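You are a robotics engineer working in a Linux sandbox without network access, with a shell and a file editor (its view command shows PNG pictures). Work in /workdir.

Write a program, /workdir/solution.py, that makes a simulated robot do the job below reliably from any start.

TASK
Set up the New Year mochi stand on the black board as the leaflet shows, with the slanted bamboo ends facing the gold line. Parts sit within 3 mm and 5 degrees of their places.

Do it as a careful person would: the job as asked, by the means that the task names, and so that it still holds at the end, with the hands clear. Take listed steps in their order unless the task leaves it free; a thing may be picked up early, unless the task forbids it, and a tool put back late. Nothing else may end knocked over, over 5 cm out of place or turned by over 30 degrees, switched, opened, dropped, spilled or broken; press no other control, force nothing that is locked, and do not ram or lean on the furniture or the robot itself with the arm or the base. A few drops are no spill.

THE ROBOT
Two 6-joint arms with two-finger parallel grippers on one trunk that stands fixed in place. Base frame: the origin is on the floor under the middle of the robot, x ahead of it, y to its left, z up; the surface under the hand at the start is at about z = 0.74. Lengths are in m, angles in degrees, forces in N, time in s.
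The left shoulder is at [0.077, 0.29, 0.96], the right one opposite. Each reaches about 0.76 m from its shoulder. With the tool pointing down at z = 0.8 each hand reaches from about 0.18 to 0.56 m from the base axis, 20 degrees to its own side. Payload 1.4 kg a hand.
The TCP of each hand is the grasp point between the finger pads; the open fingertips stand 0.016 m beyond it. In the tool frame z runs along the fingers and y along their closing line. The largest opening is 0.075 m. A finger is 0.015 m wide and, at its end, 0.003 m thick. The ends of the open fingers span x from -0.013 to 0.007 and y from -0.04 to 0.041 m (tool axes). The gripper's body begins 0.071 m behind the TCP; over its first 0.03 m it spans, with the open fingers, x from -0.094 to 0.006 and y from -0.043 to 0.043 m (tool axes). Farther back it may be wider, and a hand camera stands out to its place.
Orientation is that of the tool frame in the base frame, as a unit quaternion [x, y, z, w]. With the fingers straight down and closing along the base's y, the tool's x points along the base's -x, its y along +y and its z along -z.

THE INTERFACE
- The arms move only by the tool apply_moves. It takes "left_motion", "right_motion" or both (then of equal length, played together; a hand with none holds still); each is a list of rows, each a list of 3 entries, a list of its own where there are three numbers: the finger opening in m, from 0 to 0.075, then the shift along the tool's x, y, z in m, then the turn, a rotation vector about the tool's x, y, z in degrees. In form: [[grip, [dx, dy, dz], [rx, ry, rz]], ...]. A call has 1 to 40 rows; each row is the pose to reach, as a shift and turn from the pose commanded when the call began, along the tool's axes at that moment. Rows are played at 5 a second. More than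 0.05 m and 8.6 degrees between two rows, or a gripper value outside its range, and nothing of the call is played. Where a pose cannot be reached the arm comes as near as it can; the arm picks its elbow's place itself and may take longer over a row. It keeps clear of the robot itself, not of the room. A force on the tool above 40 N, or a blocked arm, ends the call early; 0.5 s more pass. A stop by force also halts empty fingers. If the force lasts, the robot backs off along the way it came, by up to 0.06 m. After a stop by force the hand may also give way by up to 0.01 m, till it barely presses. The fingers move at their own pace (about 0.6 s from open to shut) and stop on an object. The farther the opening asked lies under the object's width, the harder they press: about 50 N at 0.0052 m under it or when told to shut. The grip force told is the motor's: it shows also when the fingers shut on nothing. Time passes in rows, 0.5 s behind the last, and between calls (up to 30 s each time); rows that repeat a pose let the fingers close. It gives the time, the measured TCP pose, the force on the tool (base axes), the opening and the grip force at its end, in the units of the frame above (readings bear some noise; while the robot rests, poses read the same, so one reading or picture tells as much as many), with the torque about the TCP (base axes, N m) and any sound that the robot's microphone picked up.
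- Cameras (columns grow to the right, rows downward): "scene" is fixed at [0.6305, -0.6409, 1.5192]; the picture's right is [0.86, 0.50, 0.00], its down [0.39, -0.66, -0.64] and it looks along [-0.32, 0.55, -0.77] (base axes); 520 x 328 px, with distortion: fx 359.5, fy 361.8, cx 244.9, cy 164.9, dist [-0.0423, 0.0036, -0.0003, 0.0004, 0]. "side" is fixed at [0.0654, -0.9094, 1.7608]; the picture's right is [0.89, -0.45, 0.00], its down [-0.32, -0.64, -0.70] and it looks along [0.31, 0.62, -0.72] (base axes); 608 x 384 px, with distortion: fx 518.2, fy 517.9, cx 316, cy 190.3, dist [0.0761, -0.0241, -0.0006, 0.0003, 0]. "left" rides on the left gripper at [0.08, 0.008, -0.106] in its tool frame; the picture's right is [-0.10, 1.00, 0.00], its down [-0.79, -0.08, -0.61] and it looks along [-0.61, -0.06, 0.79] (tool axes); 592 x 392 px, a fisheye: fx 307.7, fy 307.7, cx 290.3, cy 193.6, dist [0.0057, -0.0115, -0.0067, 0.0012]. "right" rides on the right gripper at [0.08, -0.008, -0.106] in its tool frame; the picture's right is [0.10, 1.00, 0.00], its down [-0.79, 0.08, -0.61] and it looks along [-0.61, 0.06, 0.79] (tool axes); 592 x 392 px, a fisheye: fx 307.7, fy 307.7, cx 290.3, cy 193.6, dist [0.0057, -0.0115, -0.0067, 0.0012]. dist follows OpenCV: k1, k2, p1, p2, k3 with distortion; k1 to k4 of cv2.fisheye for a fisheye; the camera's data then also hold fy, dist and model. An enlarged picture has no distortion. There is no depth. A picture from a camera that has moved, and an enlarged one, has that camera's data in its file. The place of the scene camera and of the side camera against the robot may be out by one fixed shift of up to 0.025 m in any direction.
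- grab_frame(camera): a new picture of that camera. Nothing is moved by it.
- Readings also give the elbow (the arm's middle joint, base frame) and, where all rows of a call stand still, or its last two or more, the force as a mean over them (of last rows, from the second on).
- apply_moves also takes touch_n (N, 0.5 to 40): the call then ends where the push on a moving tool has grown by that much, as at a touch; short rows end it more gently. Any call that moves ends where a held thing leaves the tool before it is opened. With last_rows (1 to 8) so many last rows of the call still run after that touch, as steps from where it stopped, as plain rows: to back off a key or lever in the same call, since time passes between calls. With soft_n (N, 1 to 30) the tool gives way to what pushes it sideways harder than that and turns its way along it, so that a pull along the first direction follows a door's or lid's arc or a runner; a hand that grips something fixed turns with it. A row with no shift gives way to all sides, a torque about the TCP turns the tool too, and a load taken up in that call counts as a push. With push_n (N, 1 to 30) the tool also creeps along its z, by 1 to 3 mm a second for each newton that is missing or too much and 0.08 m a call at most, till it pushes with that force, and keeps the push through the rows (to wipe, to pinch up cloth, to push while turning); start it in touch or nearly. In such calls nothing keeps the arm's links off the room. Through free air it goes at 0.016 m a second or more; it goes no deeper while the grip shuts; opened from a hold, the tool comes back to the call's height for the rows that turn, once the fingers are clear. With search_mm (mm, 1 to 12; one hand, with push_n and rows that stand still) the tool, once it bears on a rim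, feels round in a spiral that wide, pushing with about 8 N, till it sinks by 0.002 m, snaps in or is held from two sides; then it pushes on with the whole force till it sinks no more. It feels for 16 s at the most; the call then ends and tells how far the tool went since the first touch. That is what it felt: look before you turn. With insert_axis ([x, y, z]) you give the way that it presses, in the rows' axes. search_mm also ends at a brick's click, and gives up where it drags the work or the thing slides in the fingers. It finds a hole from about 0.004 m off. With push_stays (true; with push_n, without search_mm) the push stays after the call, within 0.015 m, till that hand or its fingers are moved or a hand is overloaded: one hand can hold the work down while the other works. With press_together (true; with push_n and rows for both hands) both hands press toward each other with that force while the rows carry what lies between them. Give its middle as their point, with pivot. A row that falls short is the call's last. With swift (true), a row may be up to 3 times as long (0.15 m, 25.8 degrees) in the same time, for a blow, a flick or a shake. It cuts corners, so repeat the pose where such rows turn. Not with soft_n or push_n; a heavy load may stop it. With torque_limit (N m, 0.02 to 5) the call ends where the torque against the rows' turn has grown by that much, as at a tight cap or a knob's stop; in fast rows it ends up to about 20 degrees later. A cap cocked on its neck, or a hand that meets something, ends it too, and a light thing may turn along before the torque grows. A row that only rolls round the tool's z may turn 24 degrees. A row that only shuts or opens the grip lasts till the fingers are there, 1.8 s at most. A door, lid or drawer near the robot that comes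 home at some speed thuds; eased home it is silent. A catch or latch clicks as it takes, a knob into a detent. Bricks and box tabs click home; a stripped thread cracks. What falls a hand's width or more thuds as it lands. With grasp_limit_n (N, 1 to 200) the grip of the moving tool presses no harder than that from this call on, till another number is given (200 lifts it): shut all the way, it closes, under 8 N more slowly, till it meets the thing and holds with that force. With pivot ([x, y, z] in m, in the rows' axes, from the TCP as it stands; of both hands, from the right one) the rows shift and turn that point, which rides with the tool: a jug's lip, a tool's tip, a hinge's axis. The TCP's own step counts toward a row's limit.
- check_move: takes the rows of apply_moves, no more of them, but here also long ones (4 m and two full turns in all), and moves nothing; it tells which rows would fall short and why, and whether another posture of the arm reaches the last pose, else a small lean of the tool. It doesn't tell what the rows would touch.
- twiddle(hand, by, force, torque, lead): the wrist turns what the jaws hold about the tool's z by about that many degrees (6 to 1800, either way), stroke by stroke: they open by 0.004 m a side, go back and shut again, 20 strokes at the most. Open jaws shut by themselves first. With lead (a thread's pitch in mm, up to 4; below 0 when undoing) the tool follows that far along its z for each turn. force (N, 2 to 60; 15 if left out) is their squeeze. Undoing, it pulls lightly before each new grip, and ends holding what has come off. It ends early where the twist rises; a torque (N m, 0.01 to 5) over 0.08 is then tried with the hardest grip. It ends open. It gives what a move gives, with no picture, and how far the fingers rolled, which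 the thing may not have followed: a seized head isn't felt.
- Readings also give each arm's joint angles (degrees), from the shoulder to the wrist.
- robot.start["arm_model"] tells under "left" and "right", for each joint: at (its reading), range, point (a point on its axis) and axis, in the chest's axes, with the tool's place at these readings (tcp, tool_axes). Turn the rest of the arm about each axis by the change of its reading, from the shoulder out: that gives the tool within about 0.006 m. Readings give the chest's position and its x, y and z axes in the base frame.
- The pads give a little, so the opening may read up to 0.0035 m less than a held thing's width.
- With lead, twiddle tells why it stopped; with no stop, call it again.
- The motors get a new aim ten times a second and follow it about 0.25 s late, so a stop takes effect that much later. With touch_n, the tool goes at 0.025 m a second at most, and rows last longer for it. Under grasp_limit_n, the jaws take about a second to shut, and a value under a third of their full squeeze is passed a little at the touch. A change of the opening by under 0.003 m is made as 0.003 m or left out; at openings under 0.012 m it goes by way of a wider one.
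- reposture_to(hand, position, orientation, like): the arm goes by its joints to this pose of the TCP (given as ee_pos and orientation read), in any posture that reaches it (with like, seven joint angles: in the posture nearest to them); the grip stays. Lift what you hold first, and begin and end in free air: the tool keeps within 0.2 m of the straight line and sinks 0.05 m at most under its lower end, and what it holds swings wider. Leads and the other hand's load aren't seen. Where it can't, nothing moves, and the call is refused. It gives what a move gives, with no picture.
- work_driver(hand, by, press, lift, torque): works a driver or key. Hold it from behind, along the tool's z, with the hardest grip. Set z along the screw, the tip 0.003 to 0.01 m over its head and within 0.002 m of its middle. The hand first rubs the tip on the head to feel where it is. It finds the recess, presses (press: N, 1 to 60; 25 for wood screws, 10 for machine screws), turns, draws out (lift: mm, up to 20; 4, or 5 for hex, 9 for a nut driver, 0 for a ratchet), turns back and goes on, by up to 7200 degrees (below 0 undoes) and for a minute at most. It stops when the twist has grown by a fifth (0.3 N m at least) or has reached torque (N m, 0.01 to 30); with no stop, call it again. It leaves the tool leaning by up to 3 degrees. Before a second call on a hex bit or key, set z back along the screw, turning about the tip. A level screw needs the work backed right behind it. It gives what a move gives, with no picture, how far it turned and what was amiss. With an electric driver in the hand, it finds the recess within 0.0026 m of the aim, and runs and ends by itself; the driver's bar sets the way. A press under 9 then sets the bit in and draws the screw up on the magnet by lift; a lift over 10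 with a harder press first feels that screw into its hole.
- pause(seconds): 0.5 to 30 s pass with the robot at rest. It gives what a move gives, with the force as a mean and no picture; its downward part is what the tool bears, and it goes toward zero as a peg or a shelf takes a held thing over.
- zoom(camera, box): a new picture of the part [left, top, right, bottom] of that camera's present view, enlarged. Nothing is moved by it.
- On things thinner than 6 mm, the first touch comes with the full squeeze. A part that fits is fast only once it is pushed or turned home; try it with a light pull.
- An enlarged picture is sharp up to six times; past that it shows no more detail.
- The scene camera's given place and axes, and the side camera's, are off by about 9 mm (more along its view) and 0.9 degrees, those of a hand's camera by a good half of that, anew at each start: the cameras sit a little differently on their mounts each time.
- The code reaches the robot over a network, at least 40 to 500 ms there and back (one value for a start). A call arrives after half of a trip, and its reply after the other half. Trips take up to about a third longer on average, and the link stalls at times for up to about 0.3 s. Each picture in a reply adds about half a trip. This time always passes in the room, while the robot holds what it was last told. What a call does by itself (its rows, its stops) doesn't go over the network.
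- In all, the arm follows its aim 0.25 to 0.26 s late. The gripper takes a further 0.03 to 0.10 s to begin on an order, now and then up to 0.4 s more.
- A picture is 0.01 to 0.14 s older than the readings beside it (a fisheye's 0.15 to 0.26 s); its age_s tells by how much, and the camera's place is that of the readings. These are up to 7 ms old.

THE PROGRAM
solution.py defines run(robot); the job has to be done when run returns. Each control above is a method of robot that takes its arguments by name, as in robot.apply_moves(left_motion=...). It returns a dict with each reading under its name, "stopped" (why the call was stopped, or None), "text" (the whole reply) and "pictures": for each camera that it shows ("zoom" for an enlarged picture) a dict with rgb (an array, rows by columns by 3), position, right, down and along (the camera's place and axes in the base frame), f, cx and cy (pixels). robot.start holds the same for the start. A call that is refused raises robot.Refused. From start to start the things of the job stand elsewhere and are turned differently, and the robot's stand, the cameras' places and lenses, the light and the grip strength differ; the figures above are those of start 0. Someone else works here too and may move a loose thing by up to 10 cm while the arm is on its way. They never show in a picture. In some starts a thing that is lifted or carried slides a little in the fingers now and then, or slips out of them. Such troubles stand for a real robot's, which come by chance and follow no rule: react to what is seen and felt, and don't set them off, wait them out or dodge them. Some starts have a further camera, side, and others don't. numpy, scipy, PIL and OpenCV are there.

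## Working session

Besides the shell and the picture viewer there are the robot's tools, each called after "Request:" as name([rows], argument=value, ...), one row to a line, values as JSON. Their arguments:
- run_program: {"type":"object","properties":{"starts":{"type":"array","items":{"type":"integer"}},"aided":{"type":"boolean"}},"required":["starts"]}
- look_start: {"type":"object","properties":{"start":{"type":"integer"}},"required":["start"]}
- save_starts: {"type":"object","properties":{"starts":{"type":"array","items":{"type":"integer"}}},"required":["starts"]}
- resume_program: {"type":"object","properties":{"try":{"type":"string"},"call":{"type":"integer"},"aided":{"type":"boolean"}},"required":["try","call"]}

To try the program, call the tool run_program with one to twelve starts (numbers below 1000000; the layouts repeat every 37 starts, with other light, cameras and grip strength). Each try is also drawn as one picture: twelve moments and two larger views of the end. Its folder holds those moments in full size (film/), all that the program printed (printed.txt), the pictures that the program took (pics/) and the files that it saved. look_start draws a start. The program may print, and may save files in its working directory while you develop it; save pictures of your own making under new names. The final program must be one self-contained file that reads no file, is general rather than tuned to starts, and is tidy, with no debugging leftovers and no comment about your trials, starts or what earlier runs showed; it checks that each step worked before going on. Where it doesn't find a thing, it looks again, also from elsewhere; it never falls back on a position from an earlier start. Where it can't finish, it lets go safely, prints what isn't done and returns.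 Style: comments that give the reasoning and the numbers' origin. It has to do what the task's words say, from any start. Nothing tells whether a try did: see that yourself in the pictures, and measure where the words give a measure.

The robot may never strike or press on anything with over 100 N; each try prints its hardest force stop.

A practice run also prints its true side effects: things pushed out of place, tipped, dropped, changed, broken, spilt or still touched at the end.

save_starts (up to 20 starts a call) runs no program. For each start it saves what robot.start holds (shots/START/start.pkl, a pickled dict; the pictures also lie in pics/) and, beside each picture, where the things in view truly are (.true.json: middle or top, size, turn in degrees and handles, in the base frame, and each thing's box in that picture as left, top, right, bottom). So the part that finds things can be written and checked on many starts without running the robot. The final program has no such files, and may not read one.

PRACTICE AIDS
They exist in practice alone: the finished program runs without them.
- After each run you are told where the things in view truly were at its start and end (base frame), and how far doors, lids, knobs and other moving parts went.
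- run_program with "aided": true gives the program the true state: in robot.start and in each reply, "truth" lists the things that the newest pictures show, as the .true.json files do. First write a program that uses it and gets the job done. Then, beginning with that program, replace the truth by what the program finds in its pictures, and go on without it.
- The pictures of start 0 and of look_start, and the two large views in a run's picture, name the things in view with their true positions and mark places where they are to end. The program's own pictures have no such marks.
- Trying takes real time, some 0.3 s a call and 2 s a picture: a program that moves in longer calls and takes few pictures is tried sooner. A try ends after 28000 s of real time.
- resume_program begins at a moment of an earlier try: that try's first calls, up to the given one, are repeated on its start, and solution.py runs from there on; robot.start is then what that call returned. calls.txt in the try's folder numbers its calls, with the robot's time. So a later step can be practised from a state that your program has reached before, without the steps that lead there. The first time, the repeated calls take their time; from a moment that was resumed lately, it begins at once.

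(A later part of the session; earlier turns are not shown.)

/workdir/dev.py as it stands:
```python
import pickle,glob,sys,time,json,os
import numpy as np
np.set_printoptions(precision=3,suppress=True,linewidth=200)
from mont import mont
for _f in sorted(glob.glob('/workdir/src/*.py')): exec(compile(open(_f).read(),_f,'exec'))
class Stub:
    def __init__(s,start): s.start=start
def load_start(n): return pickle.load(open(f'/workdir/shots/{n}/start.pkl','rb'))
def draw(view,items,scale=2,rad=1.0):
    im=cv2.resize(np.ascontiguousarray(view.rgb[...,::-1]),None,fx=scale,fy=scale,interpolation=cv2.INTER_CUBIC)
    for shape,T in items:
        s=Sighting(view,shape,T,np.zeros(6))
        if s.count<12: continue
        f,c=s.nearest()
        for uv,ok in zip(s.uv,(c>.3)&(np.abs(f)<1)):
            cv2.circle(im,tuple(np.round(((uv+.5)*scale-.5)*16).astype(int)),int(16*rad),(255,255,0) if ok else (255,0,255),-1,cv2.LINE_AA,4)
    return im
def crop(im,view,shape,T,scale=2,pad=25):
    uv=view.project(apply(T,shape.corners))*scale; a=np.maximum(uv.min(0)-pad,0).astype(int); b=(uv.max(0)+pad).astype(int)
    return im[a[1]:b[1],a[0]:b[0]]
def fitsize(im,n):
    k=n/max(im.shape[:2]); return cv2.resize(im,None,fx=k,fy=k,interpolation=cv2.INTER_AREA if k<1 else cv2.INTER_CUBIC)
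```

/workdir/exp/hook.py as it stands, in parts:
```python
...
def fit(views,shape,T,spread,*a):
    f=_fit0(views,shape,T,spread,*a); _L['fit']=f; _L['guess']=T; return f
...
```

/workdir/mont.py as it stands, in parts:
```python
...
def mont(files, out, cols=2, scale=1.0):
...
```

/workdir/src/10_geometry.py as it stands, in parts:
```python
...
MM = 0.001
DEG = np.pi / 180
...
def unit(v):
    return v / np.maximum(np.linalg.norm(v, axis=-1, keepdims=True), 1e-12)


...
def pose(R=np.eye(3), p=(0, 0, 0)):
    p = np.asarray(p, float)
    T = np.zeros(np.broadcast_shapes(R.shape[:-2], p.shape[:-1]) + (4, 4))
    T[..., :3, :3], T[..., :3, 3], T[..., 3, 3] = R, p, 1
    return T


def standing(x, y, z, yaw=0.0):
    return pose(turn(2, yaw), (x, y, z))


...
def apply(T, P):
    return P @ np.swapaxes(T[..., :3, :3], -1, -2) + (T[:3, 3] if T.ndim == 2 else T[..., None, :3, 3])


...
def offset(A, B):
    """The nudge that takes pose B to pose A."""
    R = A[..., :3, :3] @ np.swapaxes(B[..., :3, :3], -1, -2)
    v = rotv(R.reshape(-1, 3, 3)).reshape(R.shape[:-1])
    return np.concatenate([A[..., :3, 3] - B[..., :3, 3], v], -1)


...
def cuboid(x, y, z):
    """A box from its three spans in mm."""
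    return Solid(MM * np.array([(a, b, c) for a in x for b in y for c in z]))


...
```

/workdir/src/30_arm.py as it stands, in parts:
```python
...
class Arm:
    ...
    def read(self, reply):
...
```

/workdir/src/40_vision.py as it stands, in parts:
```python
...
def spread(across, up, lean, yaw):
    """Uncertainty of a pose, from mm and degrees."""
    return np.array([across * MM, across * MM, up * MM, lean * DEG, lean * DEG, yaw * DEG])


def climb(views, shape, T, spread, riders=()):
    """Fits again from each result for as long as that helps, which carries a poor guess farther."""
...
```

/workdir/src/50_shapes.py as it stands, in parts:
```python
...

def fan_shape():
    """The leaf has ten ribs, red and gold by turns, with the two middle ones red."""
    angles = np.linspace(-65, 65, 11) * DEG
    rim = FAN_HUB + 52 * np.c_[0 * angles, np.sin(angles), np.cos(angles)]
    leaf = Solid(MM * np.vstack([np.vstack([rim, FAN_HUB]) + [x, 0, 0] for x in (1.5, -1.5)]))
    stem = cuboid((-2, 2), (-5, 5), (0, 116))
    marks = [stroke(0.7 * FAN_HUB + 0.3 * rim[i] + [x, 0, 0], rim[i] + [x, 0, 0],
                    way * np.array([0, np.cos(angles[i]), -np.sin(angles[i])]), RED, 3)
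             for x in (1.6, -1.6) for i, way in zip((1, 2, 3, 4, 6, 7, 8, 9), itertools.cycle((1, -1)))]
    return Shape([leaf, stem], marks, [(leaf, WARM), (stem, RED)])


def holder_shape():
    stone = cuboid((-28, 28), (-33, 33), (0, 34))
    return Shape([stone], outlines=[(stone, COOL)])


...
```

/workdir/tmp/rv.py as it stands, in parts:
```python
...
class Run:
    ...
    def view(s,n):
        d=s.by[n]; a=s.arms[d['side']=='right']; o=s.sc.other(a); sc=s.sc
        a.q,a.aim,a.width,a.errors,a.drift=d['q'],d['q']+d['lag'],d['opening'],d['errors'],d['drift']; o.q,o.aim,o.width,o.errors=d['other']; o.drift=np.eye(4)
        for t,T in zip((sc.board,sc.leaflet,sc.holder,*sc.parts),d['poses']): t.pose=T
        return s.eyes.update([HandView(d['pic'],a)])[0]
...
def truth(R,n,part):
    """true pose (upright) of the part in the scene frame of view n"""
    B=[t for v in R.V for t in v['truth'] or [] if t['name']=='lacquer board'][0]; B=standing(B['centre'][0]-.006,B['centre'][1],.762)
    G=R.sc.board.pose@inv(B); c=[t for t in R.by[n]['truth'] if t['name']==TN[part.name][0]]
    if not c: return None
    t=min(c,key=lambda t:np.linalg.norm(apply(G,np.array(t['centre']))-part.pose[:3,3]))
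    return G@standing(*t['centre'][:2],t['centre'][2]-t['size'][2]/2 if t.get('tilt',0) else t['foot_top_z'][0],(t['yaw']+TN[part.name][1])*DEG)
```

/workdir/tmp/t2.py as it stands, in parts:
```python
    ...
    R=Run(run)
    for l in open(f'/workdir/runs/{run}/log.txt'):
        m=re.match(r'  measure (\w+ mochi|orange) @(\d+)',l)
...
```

View /workdir/tmp/s.png

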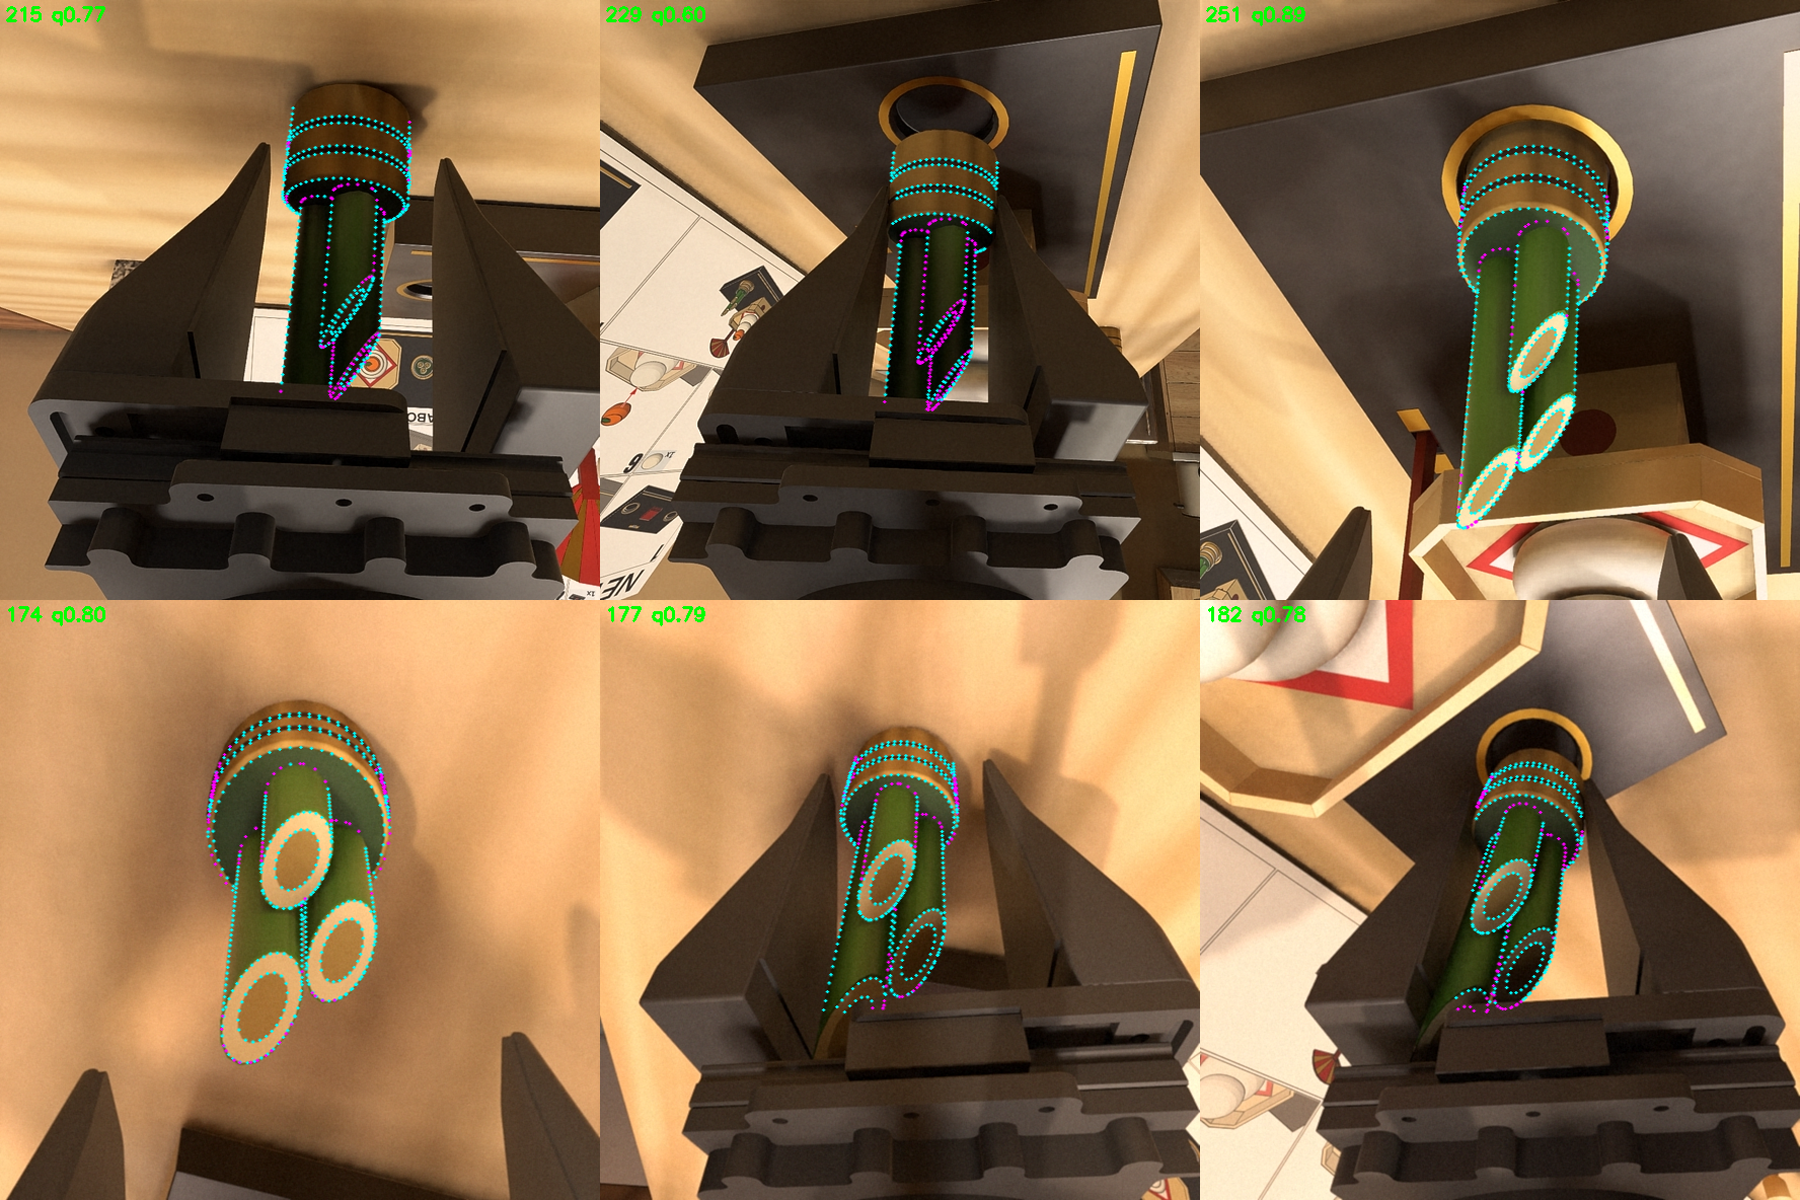

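```bash
cd /workdir; export PYTHONPATH=$PYTHONPATH:/workdir/tmp; cat > tmp/q10.py <<'E'
from rv import *
ims=[]
for run,ns in (('020_start18',(191,194)),('017_start18',(150,153)),('017_start16',(160,163)),('020_start1',(130,133)),('020_start16',(139,142))):
    R=Run(run)
    for n in ns:
        if n not in R.by: continue
        w=R.view(n-1); v=R.view(n); fan=R.sc.fan; H=R.sc.holder; T=truth(R,n,fan); G=T@standing(.002,-.001,0,3*DEG)
        seat=standing(0,0,-.007)
        out=[]
        for views,riders in (([v],()),([v],[(H.shape,seat)]),([v,w],[(H.shape,seat)])):
            f=climb(views,fan.shape,G,spread(3,2,.7,10),riders); f=fit(views,fan.shape,f.pose,spread(3,2,.7,10)/2,riders); d=offset(f.pose,T)
            out.append('q%.2f n%d %s %s'%(f.quality,f.count,np.round(d[:3]/MM,1),np.round(d[3:]/DEG,1)))
        print(run,n,' | '.join(out))
        if len(ims)<6: ims.append(fitsize(draw(v,[(fan.shape,f.pose),(H.shape,f.pose@seat)],1,1),500))
mont(ims,'tmp/s.png',3)
E
python3 tmp/q10.py
```

```text
020_start18 191 q0.65 n259 [ 1.9 -3.  -4.6] [-0.2 -1.1  3.5] | q0.65 n259 [ 1.9 -3.  -4.6] [-0.2 -1.1  3.5] | q0.56 n483 [ 1.  -2.  -1.5] [-0.  -0.4  2. ]
020_start18 194 q0.60 n297 [2.7 1.9 2.6] [ 0.3 -1.3  0.8] | q0.71 n404 [ 2.7 -2.1  3.7] [-0.5 -1.7  0.2] | q0.71 n784 [ 2.6 -2.2  3.6] [-0.5 -1.7  0.2]
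017_start18 150 q0.75 n254 [0.2 0.2 2.1] [-0.6 -0.8  0.1] | q0.75 n254 [0.2 0.2 2.1] [-0.6 -0.8  0.1] | q0.63 n489 [0.5 0.3 2.1] [-0.6 -0.9 -0. ]
017_start18 153 q0.56 n292 [ 0.4  0.8 -2. ] [-0.4 -0.7  0.8] | q0.66 n383 [ 0.2 -1.8  1.3] [-0.4 -1.2  0.4] | q0.66 n710 [ 0.2 -1.7  1.2] [-0.4 -1.1  0.3]
017_start16 160 q0.70 n286 [2.3 0.1 1.3] [-0.2 -0.7 -0.4] | q0.74 n361 [ 2.5 -0.2  1.1] [-0.4 -0.8 -0.5] | q0.71 n694 [ 2.6 -0.   0.8] [-0.3 -0.8 -0.5]
017_start16 163 q0.79 n288 [2.4 0.6 1.5] [-0.4 -0.6 -0.6] | q0.80 n399 [ 2.7 -0.1  1.4] [-0.6 -0.8 -0.5] | q0.79 n772 [ 2.7 -0.3  1.4] [-0.6 -0.7 -0.6]
020_start1 130 q0.92 n244 [-0.2  0.4  1.1] [-0.1 -0.2  0.2] | q0.92 n244 [-0.2  0.4  1.1] [-0.1 -0.2  0.2] | q0.96 n480 [-0.   0.5  1. ] [-0.  -0.2  0.6]
020_start1 133 q0.91 n122 [-0.3 -0.6  1.4] [-0.2 -0.4  0.5] | q0.78 n237 [ 1.3 -0.6  1.3] [-0.3 -0.2  0.2] | q0.76 n471 [ 1.4 -0.7  1.2] [-0.2 -0.3  0.1]
```

View /workdir/tmp/s.png

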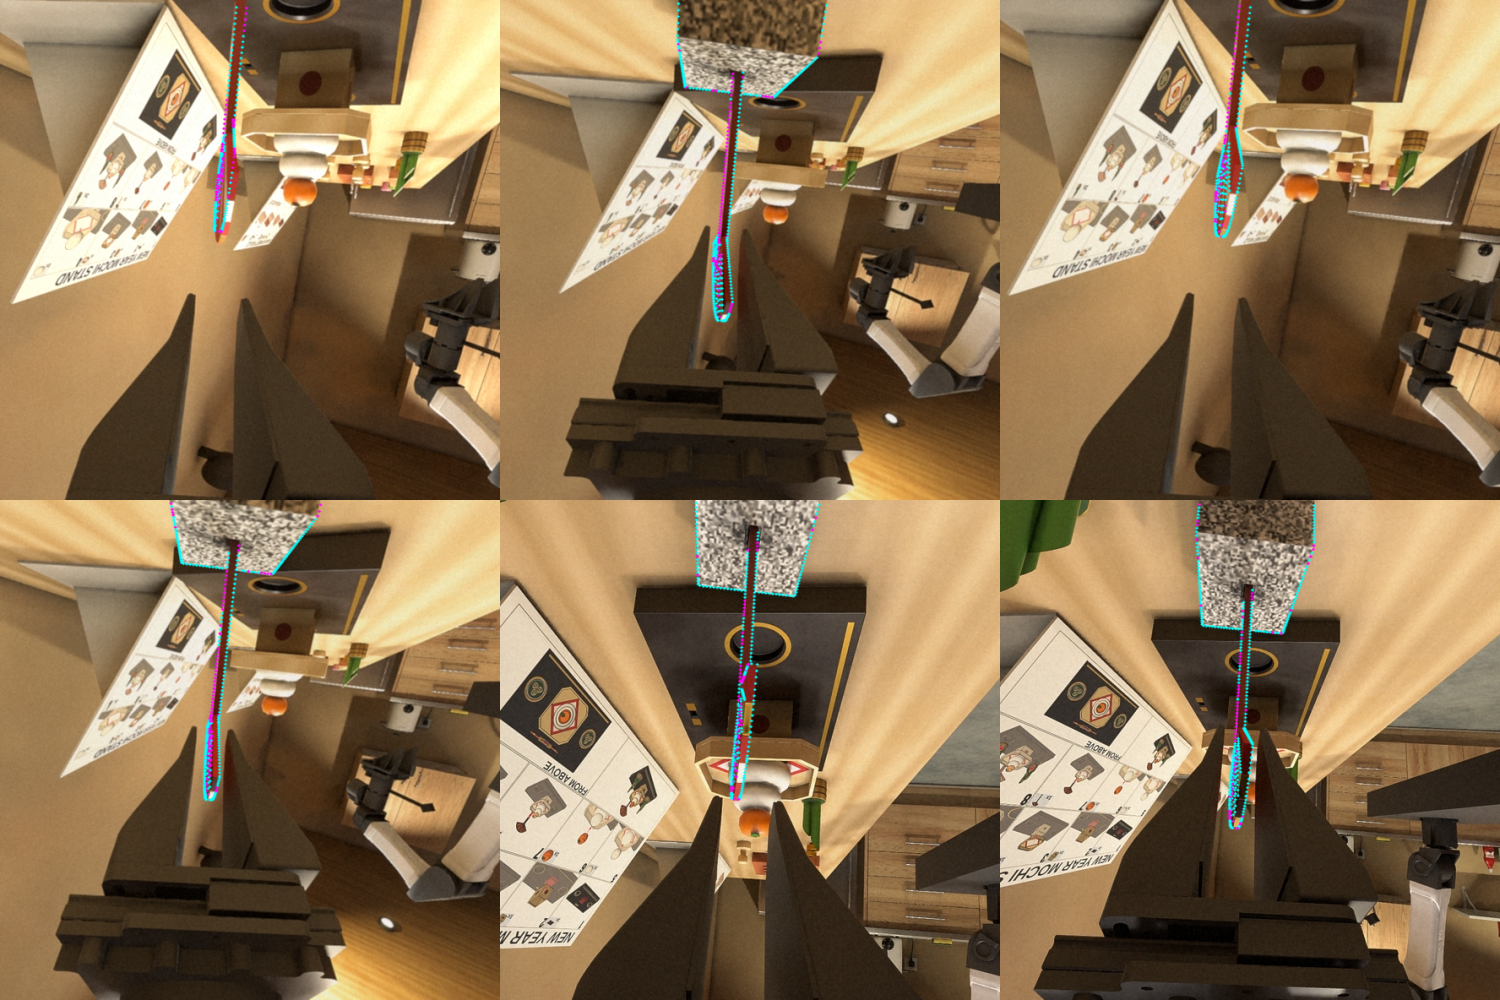

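```bash
cd /workdir; export PYTHONPATH=$PYTHONPATH:/workdir/tmp; cat > tmp/q11.py <<'E'
from rv import *
import inspect
src=open('src/50_shapes.py').read(); src=src[src.index('def fan_shape'):src.index('def holder_shape')]
V=[]
for run in ('020_start18','017_start18','017_start16','020_start1','020_start16'):
    R=Run(run)
    ns=[int(l.split('@')[1].split()[0]) for l in open(f'runs/{run}/log.txt') if 'measure fan' in l and 'NONE' not in l]
    for n in ns[:8]:
        v=R.view(n); V.append((v,R.sc.fan.pose,R.sc.fan.shape,abs(unit(v.eye-apply(R.sc.fan.pose,R.sc.fan.middle))@R.sc.fan.pose[:3,0])))
for st,lf in ((2,1.5),(1.5,1.5),(1.5,1.0),(2,2),(2.5,1.5),(1.5,2)):
    exec(src.replace('cuboid((-2, 2)',f'cuboid((-{st}, {st})').replace('(1.5, -1.5)',f'({lf},-{lf})').replace('(1.6, -1.6)',f'({lf+.1},-{lf+.1})')); S=fan_shape(); q=[]
    for v,T,old,face in V:
        v.screens=[s for s in v.screens if s[0] is not old]
        q.append((face,climb([v],S,T,spread(2,2,1,2)).quality))
    q=np.array(q); print(st,lf,q[q[:,0]<.2,1].mean(),q[q[:,0]>.2,1].mean(),(q[:,0]<.2).sum(),len(q))
E
python3 tmp/q11.py
```

```text
2 1.5 0.7243488849079814 0.9000720972078118 11 26
1.5 1.5 0.716701090928519 0.8764457086217452 11 26
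1.5 1.0 0.6566050866869374 0.8939484318174559 11 26
2 2 0.6608737873908352 0.8782676793015651 11 26
2.5 1.5 0.6482903231660677 0.8930483533042094 11 26
1.5 2 0.5982851116389629 0.8759589049603727 11 26
```

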